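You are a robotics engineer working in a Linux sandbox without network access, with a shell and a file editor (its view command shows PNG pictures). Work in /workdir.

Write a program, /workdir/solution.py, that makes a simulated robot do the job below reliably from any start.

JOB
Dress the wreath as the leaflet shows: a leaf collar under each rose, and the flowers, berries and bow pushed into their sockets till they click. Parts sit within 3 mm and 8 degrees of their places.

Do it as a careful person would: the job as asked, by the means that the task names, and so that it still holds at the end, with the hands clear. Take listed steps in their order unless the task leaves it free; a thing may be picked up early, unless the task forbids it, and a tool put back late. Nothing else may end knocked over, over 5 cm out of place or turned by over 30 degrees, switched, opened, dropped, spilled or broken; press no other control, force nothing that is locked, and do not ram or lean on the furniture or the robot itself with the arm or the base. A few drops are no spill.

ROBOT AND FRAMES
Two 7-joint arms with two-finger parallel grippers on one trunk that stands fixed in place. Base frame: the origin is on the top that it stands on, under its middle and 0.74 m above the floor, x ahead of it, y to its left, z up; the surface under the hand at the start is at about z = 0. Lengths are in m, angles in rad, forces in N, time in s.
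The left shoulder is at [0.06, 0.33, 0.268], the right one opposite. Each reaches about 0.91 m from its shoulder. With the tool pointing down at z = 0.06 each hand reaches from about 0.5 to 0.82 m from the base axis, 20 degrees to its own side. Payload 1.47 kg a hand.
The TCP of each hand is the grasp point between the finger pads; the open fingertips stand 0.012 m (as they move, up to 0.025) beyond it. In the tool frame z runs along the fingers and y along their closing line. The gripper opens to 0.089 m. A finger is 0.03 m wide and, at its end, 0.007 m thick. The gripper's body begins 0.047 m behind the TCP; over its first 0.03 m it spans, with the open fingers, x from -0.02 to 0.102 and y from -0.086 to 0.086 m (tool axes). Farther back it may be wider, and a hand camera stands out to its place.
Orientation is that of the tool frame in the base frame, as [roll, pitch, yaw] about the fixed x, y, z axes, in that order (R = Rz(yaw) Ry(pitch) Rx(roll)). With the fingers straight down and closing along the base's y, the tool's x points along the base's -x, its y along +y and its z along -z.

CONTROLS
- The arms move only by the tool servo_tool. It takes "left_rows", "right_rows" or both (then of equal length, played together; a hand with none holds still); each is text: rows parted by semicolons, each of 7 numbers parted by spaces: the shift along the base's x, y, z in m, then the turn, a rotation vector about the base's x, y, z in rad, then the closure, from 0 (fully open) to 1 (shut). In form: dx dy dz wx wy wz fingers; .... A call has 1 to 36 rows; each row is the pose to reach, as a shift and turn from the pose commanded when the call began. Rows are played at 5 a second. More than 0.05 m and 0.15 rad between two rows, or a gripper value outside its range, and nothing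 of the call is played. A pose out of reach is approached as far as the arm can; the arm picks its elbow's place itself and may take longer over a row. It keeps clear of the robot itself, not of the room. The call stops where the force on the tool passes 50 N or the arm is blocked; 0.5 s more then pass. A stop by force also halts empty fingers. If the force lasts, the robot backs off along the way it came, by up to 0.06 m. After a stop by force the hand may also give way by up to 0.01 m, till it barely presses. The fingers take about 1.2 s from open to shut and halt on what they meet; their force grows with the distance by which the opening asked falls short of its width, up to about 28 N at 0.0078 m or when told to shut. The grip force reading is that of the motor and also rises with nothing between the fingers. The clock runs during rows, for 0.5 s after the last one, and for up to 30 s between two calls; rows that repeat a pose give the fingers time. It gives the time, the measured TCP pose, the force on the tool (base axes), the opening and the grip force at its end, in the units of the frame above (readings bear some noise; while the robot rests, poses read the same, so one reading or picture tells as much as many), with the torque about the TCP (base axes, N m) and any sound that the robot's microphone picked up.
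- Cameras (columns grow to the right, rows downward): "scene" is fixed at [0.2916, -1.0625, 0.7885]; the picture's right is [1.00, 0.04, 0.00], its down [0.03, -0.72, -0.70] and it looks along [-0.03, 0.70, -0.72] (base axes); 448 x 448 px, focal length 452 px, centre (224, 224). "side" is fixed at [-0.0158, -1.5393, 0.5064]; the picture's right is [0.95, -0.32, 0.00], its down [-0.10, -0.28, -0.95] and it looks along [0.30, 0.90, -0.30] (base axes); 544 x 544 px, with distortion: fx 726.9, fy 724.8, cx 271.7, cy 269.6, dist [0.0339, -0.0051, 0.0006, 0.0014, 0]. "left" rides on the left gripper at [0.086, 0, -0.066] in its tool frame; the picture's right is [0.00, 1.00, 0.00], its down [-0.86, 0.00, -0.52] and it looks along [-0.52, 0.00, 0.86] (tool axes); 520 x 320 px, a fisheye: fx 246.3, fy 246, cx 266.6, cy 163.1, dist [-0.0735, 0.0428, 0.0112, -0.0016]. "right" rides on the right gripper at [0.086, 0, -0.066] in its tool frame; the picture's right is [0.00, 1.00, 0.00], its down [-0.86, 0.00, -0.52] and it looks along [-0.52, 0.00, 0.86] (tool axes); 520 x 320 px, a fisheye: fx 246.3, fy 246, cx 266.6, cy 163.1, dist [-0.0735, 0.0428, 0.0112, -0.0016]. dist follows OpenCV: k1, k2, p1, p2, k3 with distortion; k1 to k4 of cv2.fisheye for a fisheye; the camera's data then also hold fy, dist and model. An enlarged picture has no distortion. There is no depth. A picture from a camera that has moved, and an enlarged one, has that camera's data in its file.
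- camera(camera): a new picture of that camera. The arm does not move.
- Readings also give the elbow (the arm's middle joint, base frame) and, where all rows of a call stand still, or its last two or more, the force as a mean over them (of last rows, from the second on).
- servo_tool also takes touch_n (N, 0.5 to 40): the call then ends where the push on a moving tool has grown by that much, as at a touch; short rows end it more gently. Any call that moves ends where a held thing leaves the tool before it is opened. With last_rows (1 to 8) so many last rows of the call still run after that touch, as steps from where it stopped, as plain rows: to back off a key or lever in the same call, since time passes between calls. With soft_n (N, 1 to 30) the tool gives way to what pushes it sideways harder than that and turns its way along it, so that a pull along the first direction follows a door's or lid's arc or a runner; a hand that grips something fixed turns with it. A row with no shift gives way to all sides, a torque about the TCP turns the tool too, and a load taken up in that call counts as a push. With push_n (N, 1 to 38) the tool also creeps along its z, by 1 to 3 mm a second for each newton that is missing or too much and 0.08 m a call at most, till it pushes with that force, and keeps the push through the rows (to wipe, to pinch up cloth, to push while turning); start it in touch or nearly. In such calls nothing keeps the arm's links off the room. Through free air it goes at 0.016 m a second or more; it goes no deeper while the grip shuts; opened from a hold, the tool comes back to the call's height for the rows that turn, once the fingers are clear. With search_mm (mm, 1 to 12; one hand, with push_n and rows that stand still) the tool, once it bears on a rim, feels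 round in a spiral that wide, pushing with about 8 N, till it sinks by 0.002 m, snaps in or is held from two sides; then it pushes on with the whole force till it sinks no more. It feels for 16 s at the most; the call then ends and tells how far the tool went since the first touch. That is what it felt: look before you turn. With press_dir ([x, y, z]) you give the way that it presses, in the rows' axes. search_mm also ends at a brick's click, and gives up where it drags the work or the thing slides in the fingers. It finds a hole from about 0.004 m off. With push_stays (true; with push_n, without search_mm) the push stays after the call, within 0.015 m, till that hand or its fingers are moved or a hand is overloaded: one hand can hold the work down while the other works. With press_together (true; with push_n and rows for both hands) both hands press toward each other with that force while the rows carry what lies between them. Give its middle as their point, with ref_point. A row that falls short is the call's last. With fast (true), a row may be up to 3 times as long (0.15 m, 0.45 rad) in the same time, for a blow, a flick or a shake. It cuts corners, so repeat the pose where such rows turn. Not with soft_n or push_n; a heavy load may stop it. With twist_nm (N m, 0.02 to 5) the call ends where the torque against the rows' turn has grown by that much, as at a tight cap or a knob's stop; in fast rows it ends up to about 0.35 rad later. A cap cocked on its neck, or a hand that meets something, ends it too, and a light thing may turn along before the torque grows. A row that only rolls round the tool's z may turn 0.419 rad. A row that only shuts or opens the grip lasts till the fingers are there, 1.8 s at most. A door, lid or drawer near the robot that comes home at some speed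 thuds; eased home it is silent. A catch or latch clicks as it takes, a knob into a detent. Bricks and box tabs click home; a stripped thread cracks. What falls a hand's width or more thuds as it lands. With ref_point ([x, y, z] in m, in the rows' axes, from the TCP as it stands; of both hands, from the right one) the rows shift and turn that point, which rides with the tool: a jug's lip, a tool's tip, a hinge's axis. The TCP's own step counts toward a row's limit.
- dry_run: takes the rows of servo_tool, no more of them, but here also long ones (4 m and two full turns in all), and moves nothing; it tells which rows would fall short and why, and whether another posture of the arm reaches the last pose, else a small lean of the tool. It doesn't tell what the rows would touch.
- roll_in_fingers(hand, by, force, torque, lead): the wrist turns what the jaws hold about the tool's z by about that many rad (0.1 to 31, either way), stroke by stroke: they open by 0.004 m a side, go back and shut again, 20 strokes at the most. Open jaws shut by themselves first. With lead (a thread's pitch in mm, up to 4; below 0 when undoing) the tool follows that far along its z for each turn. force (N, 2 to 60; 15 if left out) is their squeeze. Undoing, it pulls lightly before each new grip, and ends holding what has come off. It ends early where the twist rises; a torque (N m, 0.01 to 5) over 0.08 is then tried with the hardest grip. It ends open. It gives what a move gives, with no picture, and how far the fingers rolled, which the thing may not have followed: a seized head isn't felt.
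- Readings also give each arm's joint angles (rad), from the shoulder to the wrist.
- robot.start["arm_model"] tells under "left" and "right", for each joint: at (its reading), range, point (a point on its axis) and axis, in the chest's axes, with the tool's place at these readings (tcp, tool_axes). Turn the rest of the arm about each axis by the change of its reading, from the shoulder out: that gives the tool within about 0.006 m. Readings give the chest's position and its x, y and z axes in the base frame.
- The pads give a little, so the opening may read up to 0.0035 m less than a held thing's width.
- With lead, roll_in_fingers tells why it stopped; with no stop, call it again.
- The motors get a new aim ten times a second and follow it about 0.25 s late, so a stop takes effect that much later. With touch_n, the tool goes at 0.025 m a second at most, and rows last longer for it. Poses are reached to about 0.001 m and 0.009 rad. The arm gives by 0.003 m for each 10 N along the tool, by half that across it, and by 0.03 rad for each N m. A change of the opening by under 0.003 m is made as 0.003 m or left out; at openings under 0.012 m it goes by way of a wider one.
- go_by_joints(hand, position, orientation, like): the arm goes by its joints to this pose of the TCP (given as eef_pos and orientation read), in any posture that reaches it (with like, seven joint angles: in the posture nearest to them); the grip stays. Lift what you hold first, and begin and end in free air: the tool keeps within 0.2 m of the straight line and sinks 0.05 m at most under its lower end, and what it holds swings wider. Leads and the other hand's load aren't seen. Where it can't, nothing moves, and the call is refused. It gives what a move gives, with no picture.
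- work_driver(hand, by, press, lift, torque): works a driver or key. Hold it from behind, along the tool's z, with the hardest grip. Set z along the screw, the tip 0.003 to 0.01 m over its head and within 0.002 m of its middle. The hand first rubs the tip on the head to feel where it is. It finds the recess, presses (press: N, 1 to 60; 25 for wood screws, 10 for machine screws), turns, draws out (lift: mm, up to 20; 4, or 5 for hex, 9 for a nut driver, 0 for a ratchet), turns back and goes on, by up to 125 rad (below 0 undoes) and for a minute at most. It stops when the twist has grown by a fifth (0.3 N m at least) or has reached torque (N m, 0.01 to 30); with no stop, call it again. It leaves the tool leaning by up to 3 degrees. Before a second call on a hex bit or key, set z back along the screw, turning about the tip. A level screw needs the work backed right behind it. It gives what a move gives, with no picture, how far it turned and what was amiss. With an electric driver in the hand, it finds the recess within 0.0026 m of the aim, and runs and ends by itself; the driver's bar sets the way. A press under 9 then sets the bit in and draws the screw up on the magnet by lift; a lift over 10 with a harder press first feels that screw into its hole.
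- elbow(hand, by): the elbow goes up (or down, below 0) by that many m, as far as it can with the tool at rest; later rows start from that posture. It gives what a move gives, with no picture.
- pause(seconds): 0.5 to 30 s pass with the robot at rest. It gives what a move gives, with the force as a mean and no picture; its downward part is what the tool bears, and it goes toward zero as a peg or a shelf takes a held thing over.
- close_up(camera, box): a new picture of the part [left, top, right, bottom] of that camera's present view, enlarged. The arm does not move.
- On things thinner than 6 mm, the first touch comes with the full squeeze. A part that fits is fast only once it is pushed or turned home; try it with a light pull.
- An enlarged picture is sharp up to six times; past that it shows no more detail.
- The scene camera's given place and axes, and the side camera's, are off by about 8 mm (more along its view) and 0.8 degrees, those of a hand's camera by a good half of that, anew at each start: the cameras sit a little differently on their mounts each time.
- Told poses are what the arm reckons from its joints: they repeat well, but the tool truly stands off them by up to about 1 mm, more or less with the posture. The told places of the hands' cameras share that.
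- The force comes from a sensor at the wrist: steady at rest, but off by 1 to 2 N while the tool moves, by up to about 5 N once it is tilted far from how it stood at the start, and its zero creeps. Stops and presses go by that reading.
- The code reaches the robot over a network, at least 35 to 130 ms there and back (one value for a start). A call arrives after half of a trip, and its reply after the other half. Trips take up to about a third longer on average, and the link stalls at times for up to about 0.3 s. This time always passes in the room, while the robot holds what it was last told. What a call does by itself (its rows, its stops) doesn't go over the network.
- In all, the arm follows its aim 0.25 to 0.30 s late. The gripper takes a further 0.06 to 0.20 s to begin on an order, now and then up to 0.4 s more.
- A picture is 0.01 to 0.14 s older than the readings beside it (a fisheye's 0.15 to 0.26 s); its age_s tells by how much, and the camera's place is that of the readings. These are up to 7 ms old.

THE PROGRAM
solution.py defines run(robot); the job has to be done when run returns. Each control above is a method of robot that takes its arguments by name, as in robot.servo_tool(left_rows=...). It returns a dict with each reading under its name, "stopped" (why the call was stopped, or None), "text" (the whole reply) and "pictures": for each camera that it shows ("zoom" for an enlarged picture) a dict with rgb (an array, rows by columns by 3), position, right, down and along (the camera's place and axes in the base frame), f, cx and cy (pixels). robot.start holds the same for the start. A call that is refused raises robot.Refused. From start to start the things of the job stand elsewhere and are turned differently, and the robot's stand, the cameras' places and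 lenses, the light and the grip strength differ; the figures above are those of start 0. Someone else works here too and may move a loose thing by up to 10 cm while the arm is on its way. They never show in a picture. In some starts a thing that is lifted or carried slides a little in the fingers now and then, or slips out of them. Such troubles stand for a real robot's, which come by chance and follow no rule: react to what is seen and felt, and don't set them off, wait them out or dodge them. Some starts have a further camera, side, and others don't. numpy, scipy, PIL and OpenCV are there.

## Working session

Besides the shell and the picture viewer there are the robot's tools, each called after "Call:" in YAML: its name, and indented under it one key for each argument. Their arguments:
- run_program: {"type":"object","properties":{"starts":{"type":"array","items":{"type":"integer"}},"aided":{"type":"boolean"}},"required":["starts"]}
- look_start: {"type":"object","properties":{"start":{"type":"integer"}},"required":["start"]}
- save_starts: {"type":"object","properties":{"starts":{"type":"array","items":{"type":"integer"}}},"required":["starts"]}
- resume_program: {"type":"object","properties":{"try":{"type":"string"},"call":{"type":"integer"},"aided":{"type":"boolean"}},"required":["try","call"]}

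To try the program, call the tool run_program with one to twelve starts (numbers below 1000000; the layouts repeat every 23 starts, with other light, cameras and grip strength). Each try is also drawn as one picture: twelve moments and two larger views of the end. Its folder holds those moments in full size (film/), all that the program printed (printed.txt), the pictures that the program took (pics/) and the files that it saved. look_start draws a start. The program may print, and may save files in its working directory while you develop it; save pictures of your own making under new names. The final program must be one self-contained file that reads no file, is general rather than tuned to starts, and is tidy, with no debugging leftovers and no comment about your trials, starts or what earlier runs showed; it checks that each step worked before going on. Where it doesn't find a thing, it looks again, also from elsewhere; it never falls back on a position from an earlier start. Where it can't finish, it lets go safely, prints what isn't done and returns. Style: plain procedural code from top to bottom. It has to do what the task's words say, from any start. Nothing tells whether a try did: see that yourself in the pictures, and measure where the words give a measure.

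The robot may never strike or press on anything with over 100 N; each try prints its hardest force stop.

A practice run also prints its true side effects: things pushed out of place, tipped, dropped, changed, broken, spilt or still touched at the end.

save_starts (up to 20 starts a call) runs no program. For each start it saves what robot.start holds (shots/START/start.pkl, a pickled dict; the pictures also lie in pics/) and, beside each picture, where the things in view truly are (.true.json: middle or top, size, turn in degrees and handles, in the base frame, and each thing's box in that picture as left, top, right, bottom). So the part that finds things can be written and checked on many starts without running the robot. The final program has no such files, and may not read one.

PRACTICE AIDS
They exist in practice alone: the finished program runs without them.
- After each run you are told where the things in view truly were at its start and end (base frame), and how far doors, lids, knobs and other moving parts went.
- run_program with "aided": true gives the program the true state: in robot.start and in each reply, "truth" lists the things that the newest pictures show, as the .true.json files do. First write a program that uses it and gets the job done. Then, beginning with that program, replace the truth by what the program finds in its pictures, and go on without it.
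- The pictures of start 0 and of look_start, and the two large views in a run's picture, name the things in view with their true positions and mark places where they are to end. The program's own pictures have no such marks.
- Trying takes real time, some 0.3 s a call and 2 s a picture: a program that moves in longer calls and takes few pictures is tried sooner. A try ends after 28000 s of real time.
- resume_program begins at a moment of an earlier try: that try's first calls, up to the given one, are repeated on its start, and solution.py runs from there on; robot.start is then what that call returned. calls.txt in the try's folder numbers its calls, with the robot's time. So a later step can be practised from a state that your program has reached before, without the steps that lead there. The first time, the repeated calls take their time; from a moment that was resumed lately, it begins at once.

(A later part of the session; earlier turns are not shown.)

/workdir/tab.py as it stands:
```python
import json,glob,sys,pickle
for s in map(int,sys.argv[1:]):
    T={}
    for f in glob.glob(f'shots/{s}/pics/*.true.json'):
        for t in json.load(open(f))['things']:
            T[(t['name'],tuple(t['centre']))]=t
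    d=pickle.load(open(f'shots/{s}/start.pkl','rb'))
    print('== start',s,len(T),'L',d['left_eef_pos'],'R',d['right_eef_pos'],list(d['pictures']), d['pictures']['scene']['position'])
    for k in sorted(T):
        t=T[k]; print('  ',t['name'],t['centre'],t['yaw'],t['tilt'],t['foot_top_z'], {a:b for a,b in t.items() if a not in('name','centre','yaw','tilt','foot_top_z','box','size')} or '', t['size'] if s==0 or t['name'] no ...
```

```bash
cd /workdir && python3 tab.py $(seq 6 22) | awk '/==/{print; next} { if ($0 ~ /collar/) { if ($7>0) print } else if ($7>0) print }' ; python3 -c "
from PIL import Image
ims=[Image.open(f'shots/{s}/pics/000_scene.png').convert('RGB') for s in range(12,23)]
W=Image.new('RGB',(448*4,448*3))
for i,im in enumerate(ims): W.paste(im,((i%4)*448,(i//4)*448))
W.save('v/scenes2.png')"
```

```text
== start 6 16 L [0.4561, -0.0797, 0.2666] R [0.0685, -0.731, 0.3269] ['scene', 'right', 'left', 'side'] [ 0.5332 -1.03    0.7326]
   pink rose [0.308, -0.503, 0.025] 62.0 49 [-0.016, 0.066]  
== start 7 16 L [0.4632, -0.0043, 0.3485] R [0.3317, -0.5027, 0.3623] ['scene', 'right', 'left', 'side'] [-0.1245 -1.3333  0.8717]
   berry pick [0.385, -0.528, 0.027] 35.0 76 [-0.001, 0.056]  
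   leaf collar [0.142, 0.142, 0.013] 66.0 11 [-0.003, 0.03]  
   leaf collar [0.512, 0.054, 0.015] 90.0 12 [0.0, 0.029]  
== start 8 16 L [0.3859, -0.0673, 0.3077] R [0.0681, -0.7305, 0.3624] ['scene', 'right', 'left', 'side'] [ 0.5124 -0.8062  0.976 ]
   leaf collar [0.448, 0.234, 0.013] 100.0 10 [-0.001, 0.028]  
   yellow mum [0.307, -0.458, 0.023] -173.0 50 [-0.012, 0.058]  
== start 9 16 L [0.3894, -0.0422, 0.3193] R [0.0683, -0.7304, 0.3416] ['scene', 'right', 'left', 'side'] [ 0.5964 -0.9178  0.8198]
   leaf collar [0.151, 0.004, 0.015] 5.0 14 [-0.001, 0.032]  
   leaf collar [0.322, 0.234, 0.013] -97.0 10 [-0.001, 0.028]  
== start 10 16 L [0.4542, -0.0867, 0.2865] R [0.342, -0.529, 0.3423] ['scene', 'right', 'left', 'side'] [ 0.5683 -1.0248  1.2358]
   berry pick [0.362, -0.613, 0.031] 98.0 180 [0.009, 0.053]  
== start 11 16 L [0.4555, -0.0852, 0.2783] R [0.1859, -0.7101, 0.3618] ['scene', 'right', 'left', 'side'] [ 0.4496 -0.9171  0.9461]
   leaf collar [0.137, 0.195, 0.013] 17.0 10 [-0.002, 0.027]  
   leaf collar [0.491, 0.231, 0.014] -42.0 11 [-0.003, 0.031]  
== start 12 16 L [0.5025, -0.0123, 0.2859] R [0.0686, -0.7303, 0.3177] ['scene', 'right', 'left', 'side'] [ 0.4935 -0.9226  0.9146]
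== start 13 16 L [0.4598, -0.0541, 0.2321] R [0.0685, -0.7304, 0.2861] ['scene', 'right', 'left', 'side'] [ 0.5673 -1.0804  0.7198]
   berry pick [0.338, -0.601, 0.03] -47.0 136 [-0.004, 0.064]  
   leaf collar [0.15, 0.18, 0.015] 8.0 14 [-0.001, 0.032]  
== start 14 16 L [0.4622, -0.0255, 0.3058] R [0.0689, -0.7307, 0.28] ['scene', 'right', 'left', 'side'] [ 0.5304 -1.0201  0.8224]
   berry pick [0.246, -0.596, 0.029] 113.0 135 [-0.003, 0.062]  
   leaf collar [0.146, 0.049, 0.014] 4.0 12 [-0.001, 0.029]  
   leaf collar [0.519, 0.068, 0.013] -13.0 11 [-0.002, 0.028]  
== start 15 16 L [0.39, -0.0361, 0.276] R [0.0686, -0.7312, 0.3427] ['scene', 'right', 'left', 'side'] [ 0.3842 -1.0748  0.7489]
   leaf collar [0.153, 0.159, 0.016] -7.0 15 [-0.001, 0.033]  
== start 16 16 L [0.3888, -0.0451, 0.2857] R [0.0682, -0.7305, 0.2693] ['scene', 'right', 'left', 'side'] [ 0.5898 -0.7594  1.048 ]
   berry pick [0.274, -0.697, 0.019] -68.0 33 [-0.012, 0.051]  
   leaf collar [0.141, 0.03, 0.013] 128.0 10 [-0.003, 0.03]  
   leaf collar [0.498, 0.234, 0.013] 23.0 11 [-0.003, 0.029]  
== start 17 16 L [0.3847, -0.0724, 0.3084] R [0.3344, -0.5078, 0.3622] ['scene', 'right', 'left', 'side'] [ 0.5613 -0.7968  0.9733]
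   cream rose [0.423, -0.454, 0.025] 165.0 48 [-0.015, 0.065]  
== start 18 16 L [0.4603, -0.049, 0.2667] R [0.0682, -0.7303, 0.2646] ['scene', 'right', 'left', 'side'] [ 0.4122 -0.7957  0.9953]
   cream rose [0.307, -0.609, 0.025] -159.0 49 [-0.016, 0.066]  
== start 19 16 L [0.3882, -0.0552, 0.3241] R [0.3352, -0.5027, 0.2957] ['scene', 'right', 'left', 'side'] [ 0.6209 -0.9554  0.7699]
   cream rose [0.407, -0.565, 0.025] 142.0 49 [-0.016, 0.066]  
   leaf collar [0.319, 0.229, 0.014] 24.0 13 [-0.003, 0.032]  
   yellow mum [0.299, -0.535, 0.023] 19.0 50 [-0.012, 0.058]  
== start 20 16 L [0.4625, -0.019, 0.3084] R [0.0685, -0.7305, 0.3269] ['scene', 'right', 'left', 'side'] [ 0.4568 -0.9328  0.8742]
== start 21 16 L [0.4577, -0.068, 0.2324] R [0.3497, -0.4602, 0.3444] ['scene', 'right', 'left', 'side'] [-0.0697 -0.9355  0.8316]
   leaf collar [0.153, 0.046, 0.016] 87.0 15 [-0.001, 0.032]  
== start 22 16 L [0.5038, -0.0097, 0.2906] R [0.3395, -0.5041, 0.3546] ['scene', 'right', 'left', 'side'] [ 0.5649 -0.8358  0.9948]
   leaf collar [0.486, 0.232, 0.014] 46.0 11 [-0.003, 0.031]  
   pink rose [0.396, -0.522, 0.032] 21.0 86 [0.0, 0.063]  
```

View /workdir/v/scenes2.png

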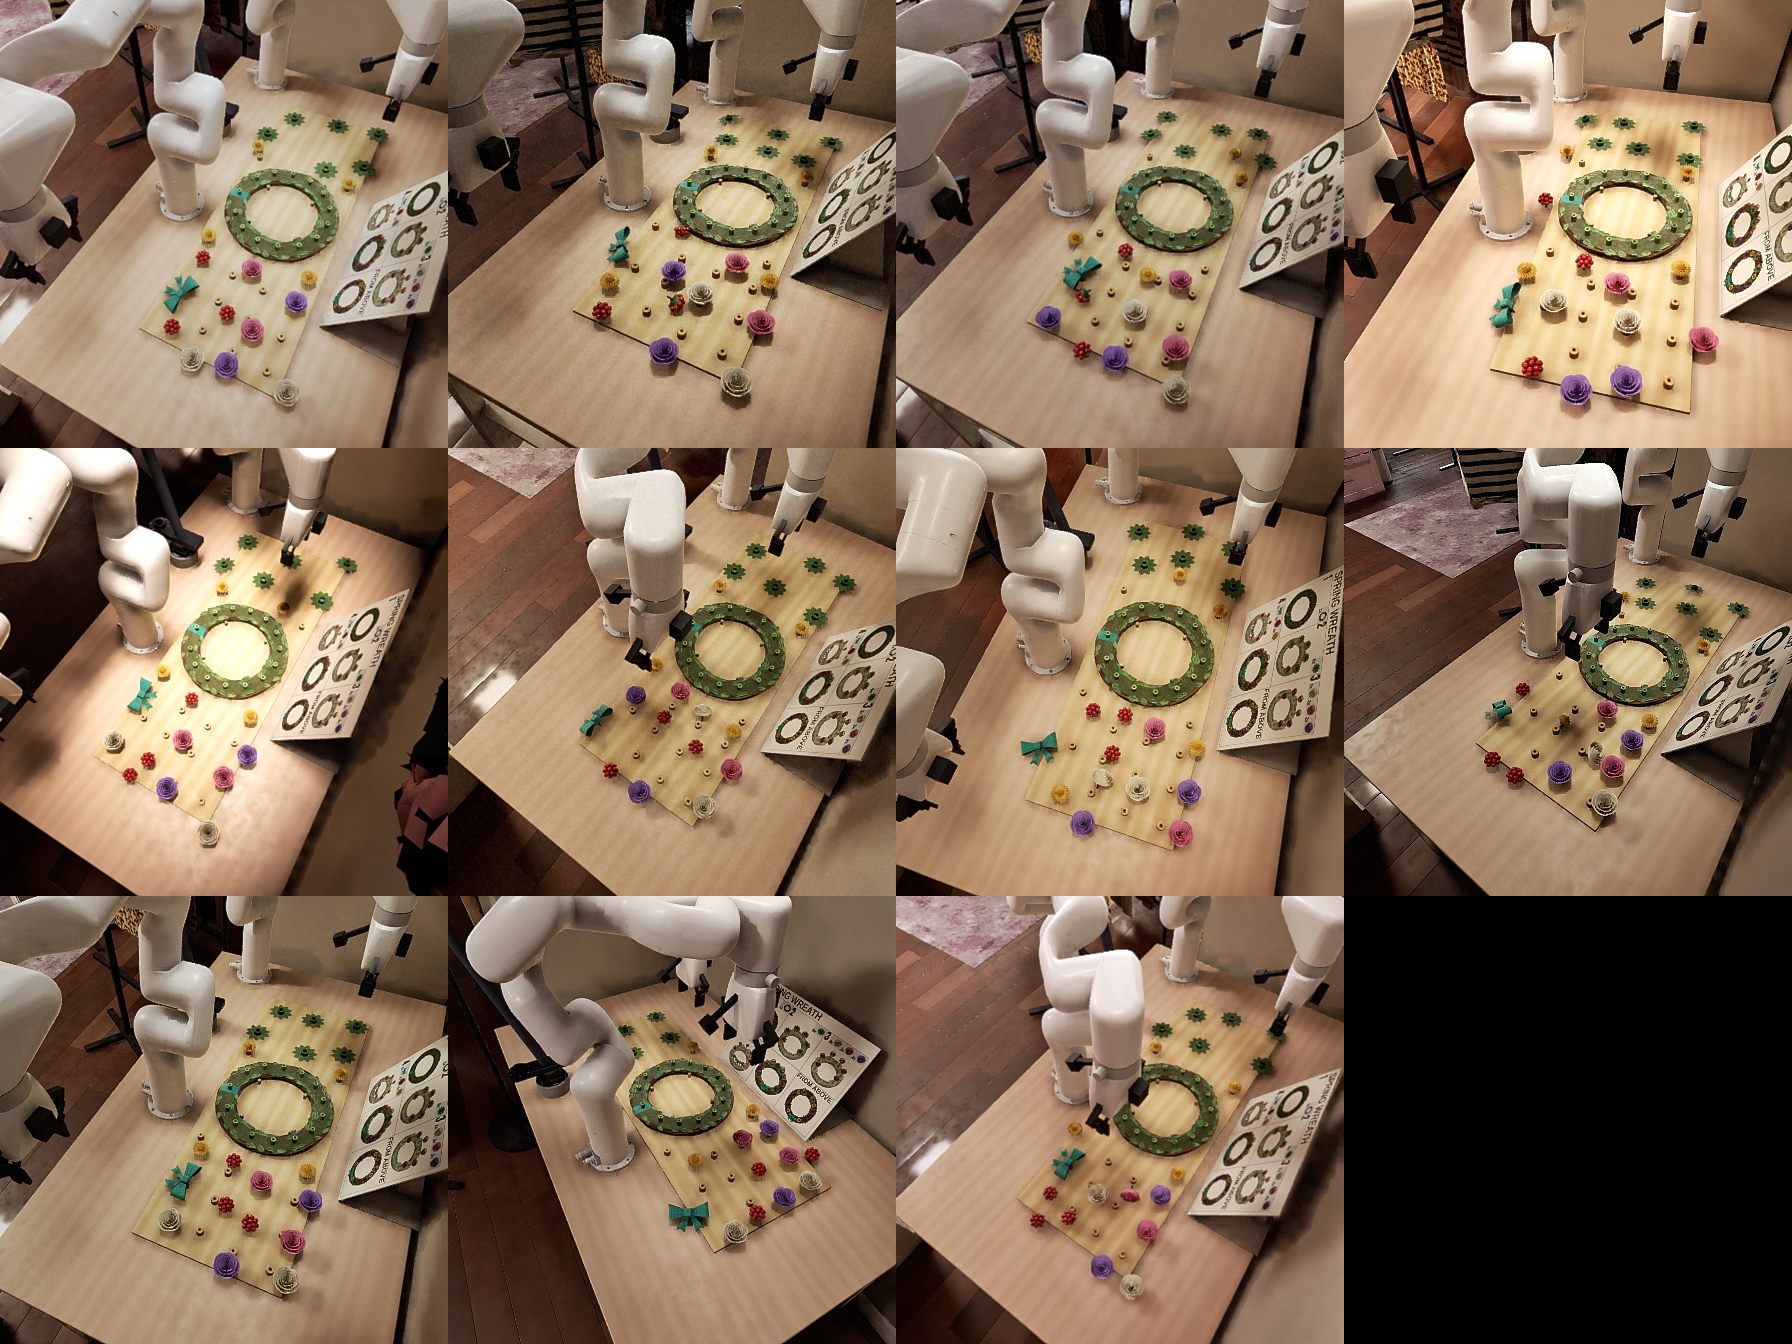

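```bash
cd /workdir && cat > solution.py <<'E'
import numpy as np, os, sys, time
from scipy.spatial.transform import Rotation as Rot
from PIL import Image
def run(robot):
    print(os.getcwd(), os.listdir('.'), os.path.exists('/workdir/tab.py'), sys.version, os.cpu_count())
    print(robot.start.keys())
    if 'truth' in robot.start:
        print(robot.start['truth'])
    print([a for a in dir(robot) if not a.startswith('__')])
    r=robot.close_up(camera='side',box=[290,150,480,340]); print(r['text']); print({k:v for k,v in r['pictures']['zoom'].items() if k!='rgb'}, r['pictures']['zoom']['rgb'].shape)
    r=robot.close_up(camera='left',box=[60,160,290,320]); print(r['text']); print({k:v for k,v in r['pictures']['zoom'].items() if k!='rgb'}, r['pictures']['zoom']['rgb'].shape)
    r=robot.close_up(camera='left',box=[270,50,350,130]); print(r['text']); print({k:v for k,v in r['pictures']['zoom'].items() if k!='rgb'}, r['pictures']['zoom']['rgb'].shape)
    r=robot.close_up(camera='side',box=[200,340,300,440]); 
    r=robot.close_up(camera='side',box=[270,310,370,410]); 
    r=robot.close_up(camera='side',box=[350,320,450,420]); 
    r=robot.close_up(camera='side',box=[130,320,230,420]); 
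    r=robot.close_up(camera='side',box=[180,230,280,330]); 
    t=time.time()
    r=robot.go_by_joints(hand='right',position=[0.36,-0.26,0.30],orientation=[-3.1416,0,-3.1416]); print(r['text'],time.time()-t)
    r=robot.camera(camera='right'); print(r['text'],time.time()-t)
    if 'truth' in r: print(r['truth'])
    r=robot.servo_tool(right_rows='0 0 0.01 0 0 0 0'); print(r['text'],time.time()-t, r['pictures'].keys())
E
```

```text
(no output)
```

Call:
run_program:
  starts: [0]
  aided: true

```text
start 0: the program ran to its end; ended at 5 s after 11 calls; force stops 0; side effects: none; picture: runs/003_start0/film.png
truly, at the start (base frame, m): leaf collar middle [0.22, 0.04, 0.016], turned -90.0 degrees; leaf collar middle [0.144, 0.173, 0.014], turned -56.0 degrees; leaf collar middle [0.389, 0.013, 0.016], turned 155.0 degrees; leaf collar middle [0.398, 0.168, 0.016], turned 100.0 degrees; leaf collar middle [0.507, 0.034, 0.016], turned -110.0 degrees; leaf collar middle [0.499, 0.148, 0.016], turned -7.0 degrees; yellow mum middle [0.19, -0.07, 0.031], turned -90.0 degrees; purple rose middle [0.553, -0.488, 0.023], turned 54.0 degrees; berry pick middle [0.407, -0.44, 0.031], turned -81.0 degrees; pink rose middle [0.403, -0.65, 0.032], turned 120.0 degrees; yellow mum middle [0.47, -0.07, 0.031], turned -90.0 degrees; cream rose middle [0.482, -0.717, 0.023], turned 105.0 degrees; berry pick middle [0.309, -0.575, 0.031], turned -82.0 degrees; cream rose middle [0.38, -0.57, 0.034], turned -90.0 degrees; yellow mum middle [0.206, -0.454, 0.029], turned -78.0 degrees; pink rose middle [0.396, -0.504, 0.032], turned -104.0 degrees
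truly, at the end (base frame, m): leaf collar middle [0.22, 0.04, 0.016], turned -90.0 degrees; leaf collar middle [0.144, 0.173, 0.014], turned -56.0 degrees; leaf collar middle [0.389, 0.013, 0.016], turned 155.0 degrees; leaf collar middle [0.398, 0.168, 0.016], turned 100.0 degrees; leaf collar middle [0.507, 0.034, 0.016], turned -110.0 degrees; leaf collar middle [0.499, 0.148, 0.016], turned -7.0 degrees; yellow mum middle [0.19, -0.07, 0.031], turned -90.0 degrees; purple rose middle [0.553, -0.488, 0.023], turned 54.0 degrees; berry pick middle [0.407, -0.44, 0.031], turned -81.0 degrees; pink rose middle [0.403, -0.65, 0.032], turned 120.0 degrees; yellow mum middle [0.47, -0.07, 0.031], turned -90.0 degrees; cream rose middle [0.482, -0.717, 0.023], turned 105.0 degrees; berry pick middle [0.309, -0.575, 0.031], turned -82.0 degrees; cream rose middle [0.38, -0.57, 0.034], turned -90.0 degrees; yellow mum middle [0.206, -0.454, 0.029], turned -78.0 degrees; pink rose middle [0.396, -0.504, 0.032], turned -104.0 degrees
0.507, 0.034, 0.016], 'size': [0.074, 0.074, 0.014], 'yaw': -110.0, 'tilt': 16, 'foot_top_z': [-0.004, 0.035]}, {'name': 'leaf collar', 'centre': [0.499, 0.148, 0.016], 'size': [0.074, 0.074, 0.014], 'yaw': -7.0, 'tilt': 0, 'foot_top_z': [0.009, 0.023]}, {'name': 'yellow mum', 'centre': [0.19, -0.07, 0.031], 'size': [0.041, 0.041, 0.04], 'yaw': -90.0, 'tilt': 0, 'foot_top_z': [0.011, 0.051]}, {'name': 'purple rose', 'centre': [0.553, -0.488, 0.023], 'size': [0.049, 0.049, 0.046], 'yaw': 54.0, 'tilt': 180, 'foot_top_z': [0.0, 0.046]}, {'name': 'berry pick', 'centre': [0.407, -0.44, 0.031], 'size': [0.039, 0.039, 0.044], 'yaw': -81.0, 'tilt': 0, 'foot_top_z': [0.009, 0.053]}, {'name': 'pink rose', 'centre': [0.403, -0.65, 0.032], 'size': [0.049,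 0.049, 0.046], 'yaw': 120.0, 'tilt': 0, 'foot_top_z': [0.009, 0.055]}, {'name': 'yellow mum', 'centre': [0.47, -0.07, 0.031], 'size': [0.041, 0.041, 0.04], 'yaw': -90.0, 'tilt': 0, 'foot_top_z': [0.011, 0.051]}, {'name': 'cream rose', 'centre': [0.482, -0.717, 0.023], 'size': [0.049, 0.049, 0.046], 'yaw': 105.0, 'tilt': 0, 'foot_top_z': [0.0, 0.046]}, {'name': 'berry pick', 'centre': [0.309, -0.575, 0.031], 'size': [0.039, 0.039, 0.044], 'yaw': -82.0, 'tilt': 0, 'foot_top_z': [0.009, 0.053]}, {'name': 'cream rose', 'centre': [0.38, -0.57, 0.034], 'size': [0.049, 0.049, 0.046], 'yaw': -90.0, 'tilt': 0, 'foot_top_z': [0.011, 0.057]}, {'name': 'yellow mum', 'centre': [0.206, -0.454, 0.029], 'size': [0.041, 0.041, 0.04], 'yaw': -78.0, 'tilt': 0, 'foot_top_z': [0.009, 0.049]}, {'name': 'pink rose', 'centre': [0.396, -0.504, 0.032], 'size': [0.049, 0.049, 0.046], 'yaw': -104.0, 'tilt': 0, 'foot_top_z': [0.009, 0.055]}]
clock: 5.2
left_eef_pos: [0.3887, -0.051, 0.2812]
left_orientation: [-3.141, 0.002, -3.14]
left_ft_force: [-0.1, 0.1, 0.1]
left_wrist_torque: [-0.01, -0.02, 0.0]
left_grip_width: 0.0888
left_grip_force: 0.1
left_joint angles: [0.766, 0.084, 0.098, 1.787, -0.01, 1.269, -2.274]
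left_elbow: [0.1119, 0.273, 0.556]
right_eef_pos: [0.36, -0.2598, 0.3098]
right_orientation: [3.14, 0.002, -3.14]
right_ft_force: [-0.3, -0.2, 0.0]
right_wrist_torque: [0.04, -0.04, 0.0]
right_grip_width: 0.0888
right_grip_force: 0.0
right_joint angles: [-1.105, -1.07, 0.785, 2.272, 0.682, 1.735, 2.615]
right_elbow: [-0.0139, -0.1, 0.441]
right joints allow a turn about the tool's z of: [0.873, -6.283]
chest position: [0.0002, 0.0002, 0.268]
chest axes: [[1.0, 0.0, 0.0], [0.0, 1.0, 0.0], [0.0, 0.0, 1.0]] 3.899298906326294 dict_keys([])
```

```bash
cd /workdir && ls -R runs/003_start0 | head -60; cut -c1-400 runs/003_start0/printed.txt | grep -v '^left_\|^right_\|^chest' | head -70; cat runs/003_start0/calls.txt
```

```text
runs/003_start0:
calls.txt
film
film.png
pics
printed.txt
solution.py

runs/003_start0/film:
00_0s.png
01_0s.png
02_0s.png
03_5s.png
04_5s.png
05_5s.png
06_5s.png
07_5s.png
08_5s.png
09_5s.png
10_5s.png
11_5s.png

runs/003_start0/pics:
000_left.json
000_left.png
000_right.json
000_right.png
000_scene.json
000_scene.png
000_side.json
000_side.png
001_zoom.json
001_zoom.png
002_zoom.json
002_zoom.png
003_zoom.json
003_zoom.png
004_zoom.json
004_zoom.png
005_zoom.json
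005_zoom.png
006_zoom.json
006_zoom.png
007_zoom.json
007_zoom.png
008_zoom.json
008_zoom.png
010_right.json
010_right.png
/workdir/runs/003_start0 ['.link', 'solution.py', 'printed.txt', 'pics'] True 3.13.15 (main, Aug  5 2026, 12:25:43) [GCC 15.3.0] 2
dict_keys(['stopped', 'text', 'clock', 'left_eef_pos', 'left_orientation', 'left_ft_force', 'left_wrist_torque', 'left_grip_width', 'left_grip_force', 'left_joint angles', 'left_elbow', 'right_eef_pos', 'right_orientation', 'right_ft_force', 'right_wrist_torque', 'right_grip_width', 'right_grip_force', 'right_joint angles', 'right_elbow', 'chest position', 'chest axes', 'truth', 'pictures', 'arm_m
[{'name': 'leaf collar', 'centre': [0.22, 0.04, 0.016], 'size': [0.074, 0.074, 0.014], 'yaw': -90.0, 'tilt': 0, 'foot_top_z': [0.009, 0.023]}, {'name': 'leaf collar', 'centre': [0.144, 0.173, 0.014], 'size': [0.074, 0.074, 0.014], 'yaw': -56.0, 'tilt': 12, 'foot_top_z': [-0.003, 0.031]}, {'name': 'leaf collar', 'centre': [0.389, 0.013, 0.016], 'size': [0.074, 0.074, 0.014], 'yaw': 155.0, 'tilt': 0
['Refused', '_answer', '_n', 'start']
2.86 times; it has an f, cx and cy of its own
{'position': array([-0.0158, -1.5393,  0.5064]), 'right': array([ 0.9479, -0.3187,  0.    ]), 'down': array([-0.0951, -0.2829, -0.9544]), 'along': array([ 0.3042,  0.9047, -0.2984]), 'f': 2076.6, 'cx': -50.6, 'cy': 342.3, 'age_s': 0.082} (544, 544, 3)
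1.35 times; it has an f, cx and cy of its own
{'position': array([ 0.3024, -0.0513,  0.3484]), 'right': array([-2.5e-03,  1.0e+00,  8.0e-04]), 'down': array([0.8556, 0.0017, 0.5177]), 'along': array([ 0.5177,  0.002 , -0.8556]), 'f': 332.4, 'cx': 481.9, 'cy': 79.5, 'age_s': 0.188} (520, 520, 3)
5.35 times; it has an f, cx and cy of its own
{'position': array([ 0.3024, -0.0513,  0.3484]), 'right': array([-2.5e-03,  1.0e+00,  8.0e-04]), 'down': array([0.8556, 0.0017, 0.5178]), 'along': array([ 0.5178,  0.002 , -0.8556]), 'f': 1317.8, 'cx': -6.5, 'cy': 698.6, 'age_s': 0.178} (520, 520, 3)
clock: 3.5
taken 2.7956252098083496
[{'name': 'leaf collar', 'centre': [0.22, 0.04, 0.016], 'size': [0.074, 0.074, 0.014], 'yaw': -90.0, 'tilt': 0, 'foot_top_z': [0.009, 0.023]}, {'name': 'leaf collar', 'centre': [0.144, 0.173, 0.014], 'size': [0.074, 0.074, 0.014], 'yaw': -56.0, 'tilt': 12, 'foot_top_z': [-0.003, 0.031]}, {'name': 'leaf collar', 'centre': [0.389, 0.013, 0.016], 'size': [0.074, 0.074, 0.014], 'yaw': 155.0, 'tilt': 0
clock: 5.2
right joints allow a turn about the tool's z of: [0.873, -6.283]
1 0.1 s close_up
2 0.2 s close_up
3 0.3 s close_up
4 0.4 s close_up
5 0.5 s close_up
6 0.6 s close_up
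7 0.7 s close_up
8 0.8 s close_up
9 3.5 s go_by_joints
10 3.6 s camera
11 5.2 s servo_tool
```

```bash
cd /workdir && cat > mont.py <<'E'
import sys
from PIL import Image, ImageDraw
def mont(files,out,cols=3,size=None,label=True):
    ims=[Image.open(f).convert('RGB') for f in files]
    if size: ims=[im.resize((size,int(size*im.height/im.width)),Image.LANCZOS) for im in ims]
    w=max(i.width for i in ims);h=max(i.height for i in ims)
    rows=(len(ims)+cols-1)//cols
    W=Image.new('RGB',(w*min(cols,len(ims)),h*rows))
    for i,im in enumerate(ims):
        W.paste(im,((i%cols)*w,(i//cols)*h))
        if label: ImageDraw.Draw(W).text(((i%cols)*w+3,(i//cols)*h+3),files[i].split('/')[-1],fill=(255,255,0))
    W.save(out)
if __name__=='__main__':
    mont(sys.argv[4:],sys.argv[1],int(sys.argv[2]),int(sys.argv[3]) or None)
E
python3 mont.py v/m.png 3 0 runs/003_start0/pics/00[1-8]_zoom.png runs/003_start0/pics/010_right.png
```

```text
(no output)
```

View /workdir/v/m.png

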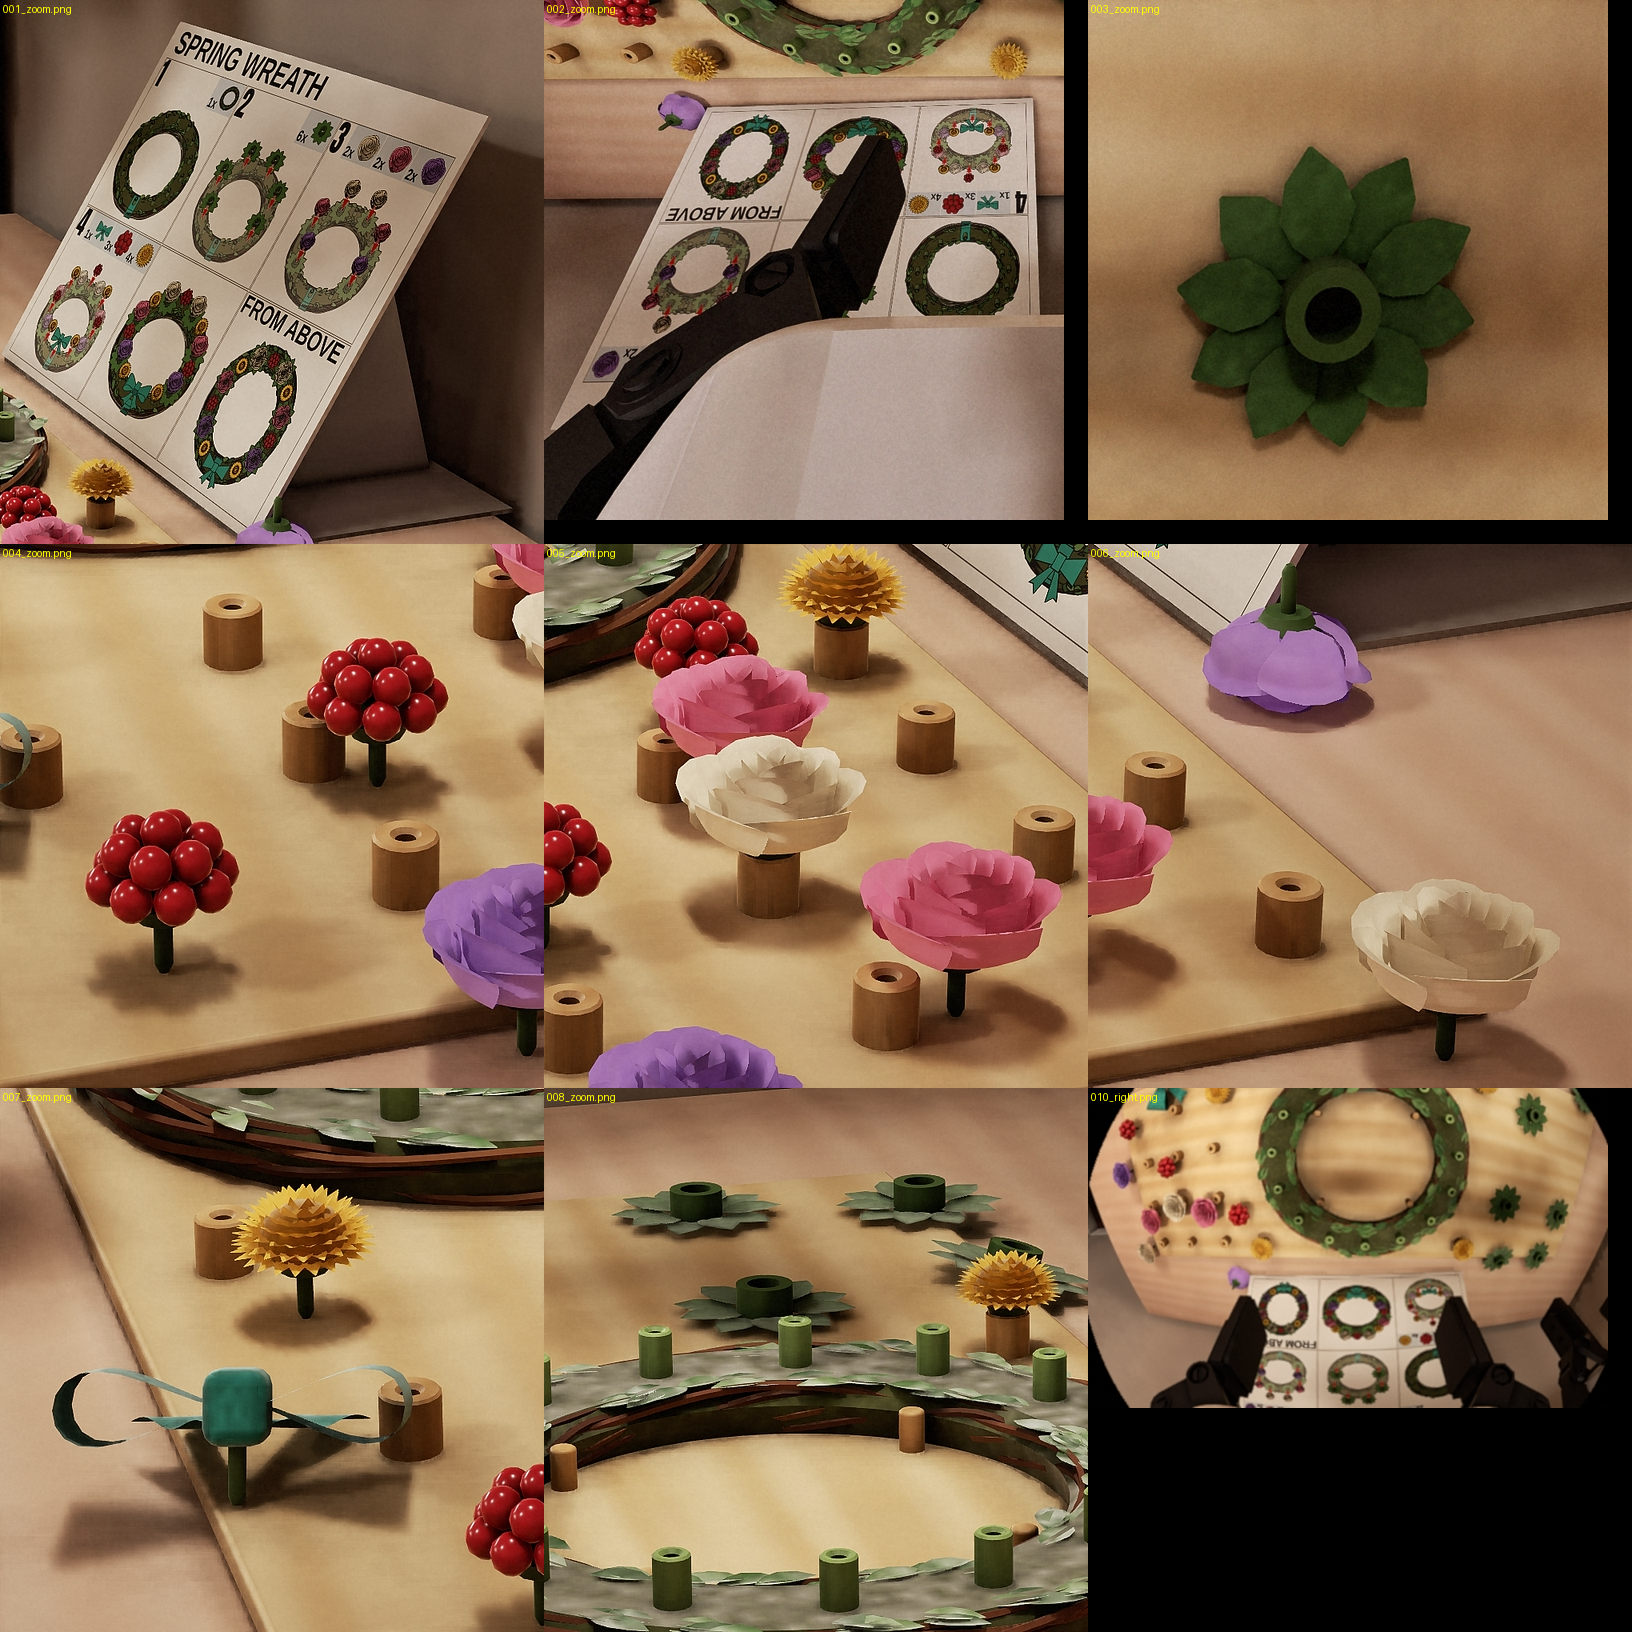

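```bash
cd /workdir && cat > lib.py <<'E'
import numpy as np, cv2, pickle, time
from scipy.spatial.transform import Rotation as Rot
np.set_printoptions(precision=4,suppress=True,linewidth=160)
def down(yaw=0.0):
    return Rot.from_euler('z',yaw).as_matrix()@np.diag([-1.,1,-1])
def rpy(R): return [float(a) for a in Rot.from_matrix(R).as_euler('xyz')]
def rv(v): return Rot.from_rotvec(np.array(v,float)).as_matrix()
def camR(p): return np.stack([p['right'],p['down'],p['along']],1)
def project(p,X):
    X=np.atleast_2d(X); c=(X-np.array(p['position']))@camR(p)
    if p.get('model')=='fisheye':
        r=np.hypot(c[:,0],c[:,1])+1e-12; th=np.arctan2(r,c[:,2]); k=p['dist']
        d=th*(1+k[0]*th**2+k[1]*th**4+k[2]*th**6+k[3]*th**8)
        return np.stack([p['cx']+p['f']*d*c[:,0]/r,p['cy']+p['fy']*d*c[:,1]/r],1)
    return np.stack([p['cx']+p['f']*c[:,0]/c[:,2],p['cy']+p.get('fy',p['f'])*c[:,1]/c[:,2]],1)
class Bot:
    def __init__(s,robot):
        s.r=robot; s.last=dict(robot.start); s.grip={'left':0.,'right':0.}; s.log=[]; s.cams=dict(robot.start.get('pictures',{}))
    def upd(s,r):
        s.last.update({k:v for k,v in r.items() if k!='pictures'}); return r
    def pose(s,h):
        return np.array(s.last[h+'_eef_pos']),Rot.from_euler('xyz',s.last[h+'_orientation']).as_matrix()
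    def joints(s,h,p,R,**k):
        return s.upd(s.r.go_by_joints(hand=h,position=[float(a) for a in p],orientation=rpy(R),**k))
    def rows(s,h,p,R,g,step=0.04,turn=0.14,hold=0):
        p0,R0=s.pose(h)
        d=np.zeros(3) if p is None else np.array(p)-p0
        w=np.zeros(3) if R is None else Rot.from_matrix(R@R0.T).as_rotvec()
        n=int(max(1,np.ceil(np.linalg.norm(d)/step),np.ceil(np.linalg.norm(w)/turn)))
        fr=list(np.arange(1,n+1)/n)+[1]*hold
        return ';'.join(' '.join('%.5f'%a for a in [*(d*f),*(w*f),g]) for f in fr)
    def move(s,h,p=None,R=None,g=None,step=0.04,turn=0.14,hold=0,**k):
        if g is not None: s.grip[h]=g
        return s.upd(s.r.servo_tool(**{h+'_rows':s.rows(h,p,R,s.grip[h],step,turn,hold)},**k))
    def rel(s,h,d,**k):
        return s.move(h,s.pose(h)[0]+np.array(d),**k)
    def cam(s,c):
        r=s.upd(s.r.camera(camera=c)); s.cams[c]=r['pictures'][c]; return r['pictures'][c]
    def zoom(s,c,box):
        r=s.upd(s.r.close_up(camera=c,box=[int(round(b)) for b in box])); return r['pictures']['zoom']
    def now(s,c):
        p=dict(s.cams[c])
        if c in('left','right'):
            t,R=s.pose(c); C=R@np.array([[0,1,0],[-.856,0,-.517],[-.517,0,.856]]).T
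            p.update(position=t+R@[.086,0,-.066],right=C[:,0],down=C[:,1],along=C[:,2])
        return p
    def zoomat(s,c,X,rad):
        p=s.now(c); uv=project(p,X)[0]; h=rad/np.linalg.norm(np.array(X)-p['position'])*p['f']
        H,W=p['rgb'].shape[:2]
        return s.zoom(c,[max(0,uv[0]-h),max(0,uv[1]-h),min(W,uv[0]+h),min(H,uv[1]+h)])
    def show(s,h,tag=''):
        l=s.last; print(tag,'t',l['clock'],l[h+'_eef_pos'],l[h+'_orientation'],'F',l[h+'_ft_force'],'T',l[h+'_wrist_torque'],'w',l[h+'_grip_width'],l[h+'_grip_force'],'stop',l['stopped'],
           [x for x in l['text'].split('\n') if not x.startswith(('left_','right_','chest','clock'))])
    def truth(s,X,r=0.08):
        return [(t['name'],t['centre'],t['yaw'],t['tilt']) for t in s.last.get('truth',[]) if np.linalg.norm(np.array(t['centre'][:2])-np.array(X[:2]))<r]
E
cat > solution.py <<'E'
import sys; sys.path.insert(0,'/workdir')
from lib import *
def run(robot):
    b=Bot(robot)
    b.joints('right',[0.40,-0.36,0.30],rv([0,-0.75,0])@down()); b.show('right')
    b.cam('right')
    b.zoom('right',[160,20,420,280])
    b.zoom('right',[190,20,310,140])
    b.zoom('right',[190,100,310,220])
    b.zoom('right',[290,100,410,220])
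E
```

```text
(no output)
```

Call:
run_program:
  starts: [0,1,2,3]

```text
start 0: the program ran to its end; ended at 2 s after 6 calls; force stops 0; side effects: none; picture: runs/004_start0/film.png
truly, at the start (base frame, m): leaf collar middle [0.22, 0.04, 0.016], turned -90.0 degrees; leaf collar middle [0.144, 0.173, 0.014], turned -56.0 degrees; leaf collar middle [0.389, 0.013, 0.016], turned 155.0 degrees; leaf collar middle [0.398, 0.168, 0.016], turned 100.0 degrees; leaf collar middle [0.507, 0.034, 0.016], turned -110.0 degrees; leaf collar middle [0.499, 0.148, 0.016], turned -7.0 degrees; yellow mum middle [0.19, -0.07, 0.031], turned -90.0 degrees; purple rose middle [0.553, -0.488, 0.023], turned 54.0 degrees; berry pick middle [0.407, -0.44, 0.031], turned -81.0 degrees; pink rose middle [0.403, -0.65, 0.032], turned 120.0 degrees; yellow mum middle [0.47, -0.07, 0.031], turned -90.0 degrees; cream rose middle [0.482, -0.717, 0.023], turned 105.0 degrees; berry pick middle [0.309, -0.575, 0.031], turned -82.0 degrees; cream rose middle [0.38, -0.57, 0.034], turned -90.0 degrees; yellow mum middle [0.206, -0.454, 0.029], turned -78.0 degrees; pink rose middle [0.396, -0.504, 0.032], turned -104.0 degrees
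truly, at the end (base frame, m): leaf collar middle [0.22, 0.04, 0.016], turned -90.0 degrees; leaf collar middle [0.144, 0.173, 0.014], turned -56.0 degrees; leaf collar middle [0.389, 0.013, 0.016], turned 155.0 degrees; leaf collar middle [0.398, 0.168, 0.016], turned 100.0 degrees; leaf collar middle [0.507, 0.034, 0.016], turned -110.0 degrees; leaf collar middle [0.499, 0.148, 0.016], turned -7.0 degrees; yellow mum middle [0.19, -0.07, 0.031], turned -90.0 degrees; purple rose middle [0.553, -0.488, 0.023], turned 54.0 degrees; berry pick middle [0.407, -0.44, 0.031], turned -81.0 degrees; pink rose middle [0.403, -0.65, 0.032], turned 120.0 degrees; yellow mum middle [0.47, -0.07, 0.031], turned -90.0 degrees; cream rose middle [0.482, -0.717, 0.023], turned 105.0 degrees; berry pick middle [0.309, -0.575, 0.031], turned -82.0 degrees; cream rose middle [0.38, -0.57, 0.034], turned -90.0 degrees; yellow mum middle [0.206, -0.454, 0.029], turned -78.0 degrees; pink rose middle [0.396, -0.504, 0.032], turned -104.0 degrees
 t 1.9 [0.4002, -0.3601, 0.3001] [-3.138, 0.749, -3.135] F [-0.1, -0.5, 0.1] T [0.06, 0.01, 0.06] w 0.0888 0.0 stop None []

start 1: the program ran to its end; ended at 2 s after 6 calls; force stops 0; side effects: none; picture: runs/004_start1/film.png
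truly, at the start (base frame, m): leaf collar middle [0.27, 0.09, 0.016], turned -90.0 degrees; leaf collar middle [0.343, 0.285, 0.013], turned -99.0 degrees; leaf collar middle [0.38, 0.09, 0.016], turned -56.0 degrees; leaf collar middle [0.45, 0.273, 0.016], turned -179.0 degrees; leaf collar middle [0.538, 0.096, 0.016], turned 2.0 degrees; leaf collar middle [0.572, 0.225, 0.013], turned -123.0 degrees; yellow mum middle [0.347, 0.2, 0.029], turned -63.0 degrees; purple rose middle [0.515, -0.44, 0.034], turned -90.0 degrees; berry pick middle [0.349, -0.48, 0.031], turned -30.0 degrees; pink rose middle [0.548, -0.53, 0.032], turned -149.0 degrees; yellow mum middle [0.52, -0.02, 0.031], turned -90.0 degrees; cream rose middle [0.566, -0.64, 0.023], turned -179.0 degrees; berry pick middle [0.238, -0.595, 0.031], turned -120.0 degrees; cream rose middle [0.43, -0.52, 0.034], turned -90.0 degrees; yellow mum middle [0.359, -0.406, 0.029], turned -47.0 degrees; pink rose middle [0.43, -0.435, 0.034], turned -90.0 degrees
truly, at the end (base frame, m): leaf collar middle [0.27, 0.09, 0.016], turned -90.0 degrees; leaf collar middle [0.343, 0.285, 0.013], turned -99.0 degrees; leaf collar middle [0.38, 0.09, 0.016], turned -56.0 degrees; leaf collar middle [0.45, 0.273, 0.016], turned -179.0 degrees; leaf collar middle [0.538, 0.096, 0.016], turned 2.0 degrees; leaf collar middle [0.572, 0.225, 0.013], turned -123.0 degrees; yellow mum middle [0.347, 0.2, 0.029], turned -63.0 degrees; purple rose middle [0.515, -0.44, 0.034], turned -90.0 degrees; berry pick middle [0.349, -0.48, 0.031], turned -30.0 degrees; pink rose middle [0.548, -0.53, 0.032], turned -149.0 degrees; yellow mum middle [0.52, -0.02, 0.031], turned -90.0 degrees; cream rose middle [0.566, -0.64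, 0.023], turned -179.0 degrees; berry pick middle [0.238, -0.595, 0.031], turned -120.0 degrees; cream rose middle [0.43, -0.52, 0.034], turned -90.0 degrees; yellow mum middle [0.359, -0.406, 0.029], turned -47.0 degrees; pink rose middle [0.43, -0.435, 0.034], turned -90.0 degrees
 t 1.6 [0.3999, -0.3599, 0.2999] [3.138, 0.754, 3.138] F [-0.2, -0.3, 0.3] T [0.04, 0.01, 0.01] w 0.0887 0.1 stop None []

start 2: the program ran to its end; ended at 2 s after 6 calls; force stops 0; side effects: none; picture: runs/004_start2/film.png
truly, at the start (base frame, m): leaf collar middle [0.203, 0.026, 0.016], turned -5.0 degrees; leaf collar middle [0.188, 0.156, 0.016], turned 22.0 degrees; leaf collar middle [0.317, 0.012, 0.016], turned -137.0 degrees; leaf collar middle [0.313, 0.162, 0.016], turned 53.0 degrees; leaf collar middle [0.45, 0.019, 0.016], turned -150.0 degrees; leaf collar middle [0.471, 0.209, 0.016], turned 22.0 degrees; yellow mum middle [0.19, -0.07, 0.031], turned -90.0 degrees; purple rose middle [0.522, -0.503, 0.023], turned -149.0 degrees; berry pick middle [0.341, -0.547, 0.031], turned 75.0 degrees; pink rose middle [0.465, -0.575, 0.034], turned -90.0 degrees; yellow mum middle [0.47, -0.07, 0.031], turned -90.0 degrees; cream rose middle [0.491, -0.686, 0.032], turned -90.0 degrees; berry pick middle [0.308, -0.503, 0.031], turned -87.0 degrees; cream rose middle [0.336, -0.587, 0.032], turned -117.0 degrees; yellow mum middle [0.191, -0.443, 0.029], turned 82.0 degrees; pink rose middle [0.321, -0.663, 0.025], turned -62.0 degrees
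truly, at the end (base frame, m): leaf collar middle [0.203, 0.026, 0.016], turned -5.0 degrees; leaf collar middle [0.188, 0.156, 0.016], turned 22.0 degrees; leaf collar middle [0.317, 0.012, 0.016], turned -137.0 degrees; leaf collar middle [0.313, 0.162, 0.016], turned 53.0 degrees; leaf collar middle [0.45, 0.019, 0.016], turned -150.0 degrees; leaf collar middle [0.471, 0.209, 0.016], turned 22.0 degrees; yellow mum middle [0.19, -0.07, 0.031], turned -90.0 degrees; purple rose middle [0.522, -0.503, 0.023], turned -149.0 degrees; berry pick middle [0.341, -0.547, 0.031], turned 75.0 degrees; pink rose middle [0.465, -0.575, 0.034], turned -90.0 degrees; yellow mum middle [0.47, -0.07, 0.031], turned -90.0 degrees; cream rose middle [0.491, -0.686, 0.032], turned -90.0 degrees; berry pick middle [0.308, -0.503, 0.031], turned -87.0 degrees; cream rose middle [0.336, -0.587, 0.032], turned -117.0 degrees; yellow mum middle [0.191, -0.443, 0.029], turned 82.0 degrees; pink rose middle [0.321, -0.663, 0.025], turned -62.0 degrees
 t 1.9 [0.3999, -0.3598, 0.2999] [3.141, 0.752, 3.14] F [0.0, 0.0, -0.1] T [0.03, 0.02, 0.07] w 0.0887 0.0 stop None []

start 3: the program ran to its end; ended at 3 s after 6 calls; force stops 0; side effects: none; picture: runs/004_start3/film.png
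truly, at the start (base frame, m): leaf collar middle [0.189, 0.018, 0.016], turned -113.0 degrees; leaf collar middle [0.138, 0.191, 0.013], turned 118.0 degrees; leaf collar middle [0.365, 0.04, 0.016], turned 73.0 degrees; leaf collar middle [0.33, 0.152, 0.016], turned -39.0 degrees; leaf collar middle [0.509, 0.048, 0.015], turned -102.0 degrees; leaf collar middle [0.509, 0.198, 0.015], turned 88.0 degrees; yellow mum middle [0.19, -0.07, 0.031], turned -90.0 degrees; purple rose middle [0.383, -0.446, 0.032], turned -78.0 degrees; berry pick middle [0.237, -0.558, 0.029], turned -113.0 degrees; pink rose middle [0.509, -0.566, 0.023], turned -125.0 degrees; yellow mum middle [0.47, -0.07, 0.031], turned -90.0 degrees; cream rose middle [0.472, -0.687, 0.032], turned -84.0 degrees; berry pick middle [0.329, -0.482, 0.03], turned 105.0 degrees; cream rose middle [0.392, -0.532, 0.025], turned 54.0 degrees; yellow mum middle [0.223, -0.447, 0.029], turned 152.0 degrees; pink rose middle [0.213, -0.662, 0.032], turned 175.0 degrees
truly, at the end (base frame, m): leaf collar middle [0.189, 0.018, 0.016], turned -113.0 degrees; leaf collar middle [0.138, 0.191, 0.013], turned 118.0 degrees; leaf collar middle [0.365, 0.04, 0.016], turned 73.0 degrees; leaf collar middle [0.33, 0.152, 0.016], turned -39.0 degrees; leaf collar middle [0.509, 0.048, 0.015], turned -102.0 degrees; leaf collar middle [0.509, 0.198, 0.015], turned 88.0 degrees; yellow mum middle [0.19, -0.07, 0.031], turned -90.0 degrees; purple rose middle [0.383, -0.446, 0.032], turned -78.0 degrees; berry pick middle [0.237, -0.558, 0.029], turned -113.0 degrees; pink rose middle [0.509, -0.566, 0.023], turned -125.0 degrees; yellow mum middle [0.47, -0.07, 0.031], turned -90.0 degrees; cream rose middle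 [0.472, -0.687, 0.032], turned -84.0 degrees; berry pick middle [0.329, -0.482, 0.03], turned 105.0 degrees; cream rose middle [0.392, -0.532, 0.025], turned 54.0 degrees; yellow mum middle [0.223, -0.447, 0.029], turned 152.0 degrees; pink rose middle [0.213, -0.662, 0.032], turned 175.0 degrees
 t 1.9 [0.3996, -0.3597, 0.3001] [-3.14, 0.75, -3.138] F [-0.3, -0.4, 0.1] T [0.04, -0.03, 0.09] w 0.0887 0.2 stop None []
```

```bash
cd /workdir; python3 mont.py v/m.png 3 0 runs/004_start0/pics/003_zoom.png runs/004_start0/pics/006_zoom.png runs/004_start0/pics/005_zoom.png runs/004_start[123]/pics/003_zoom.png
```

```text
(no output)
```

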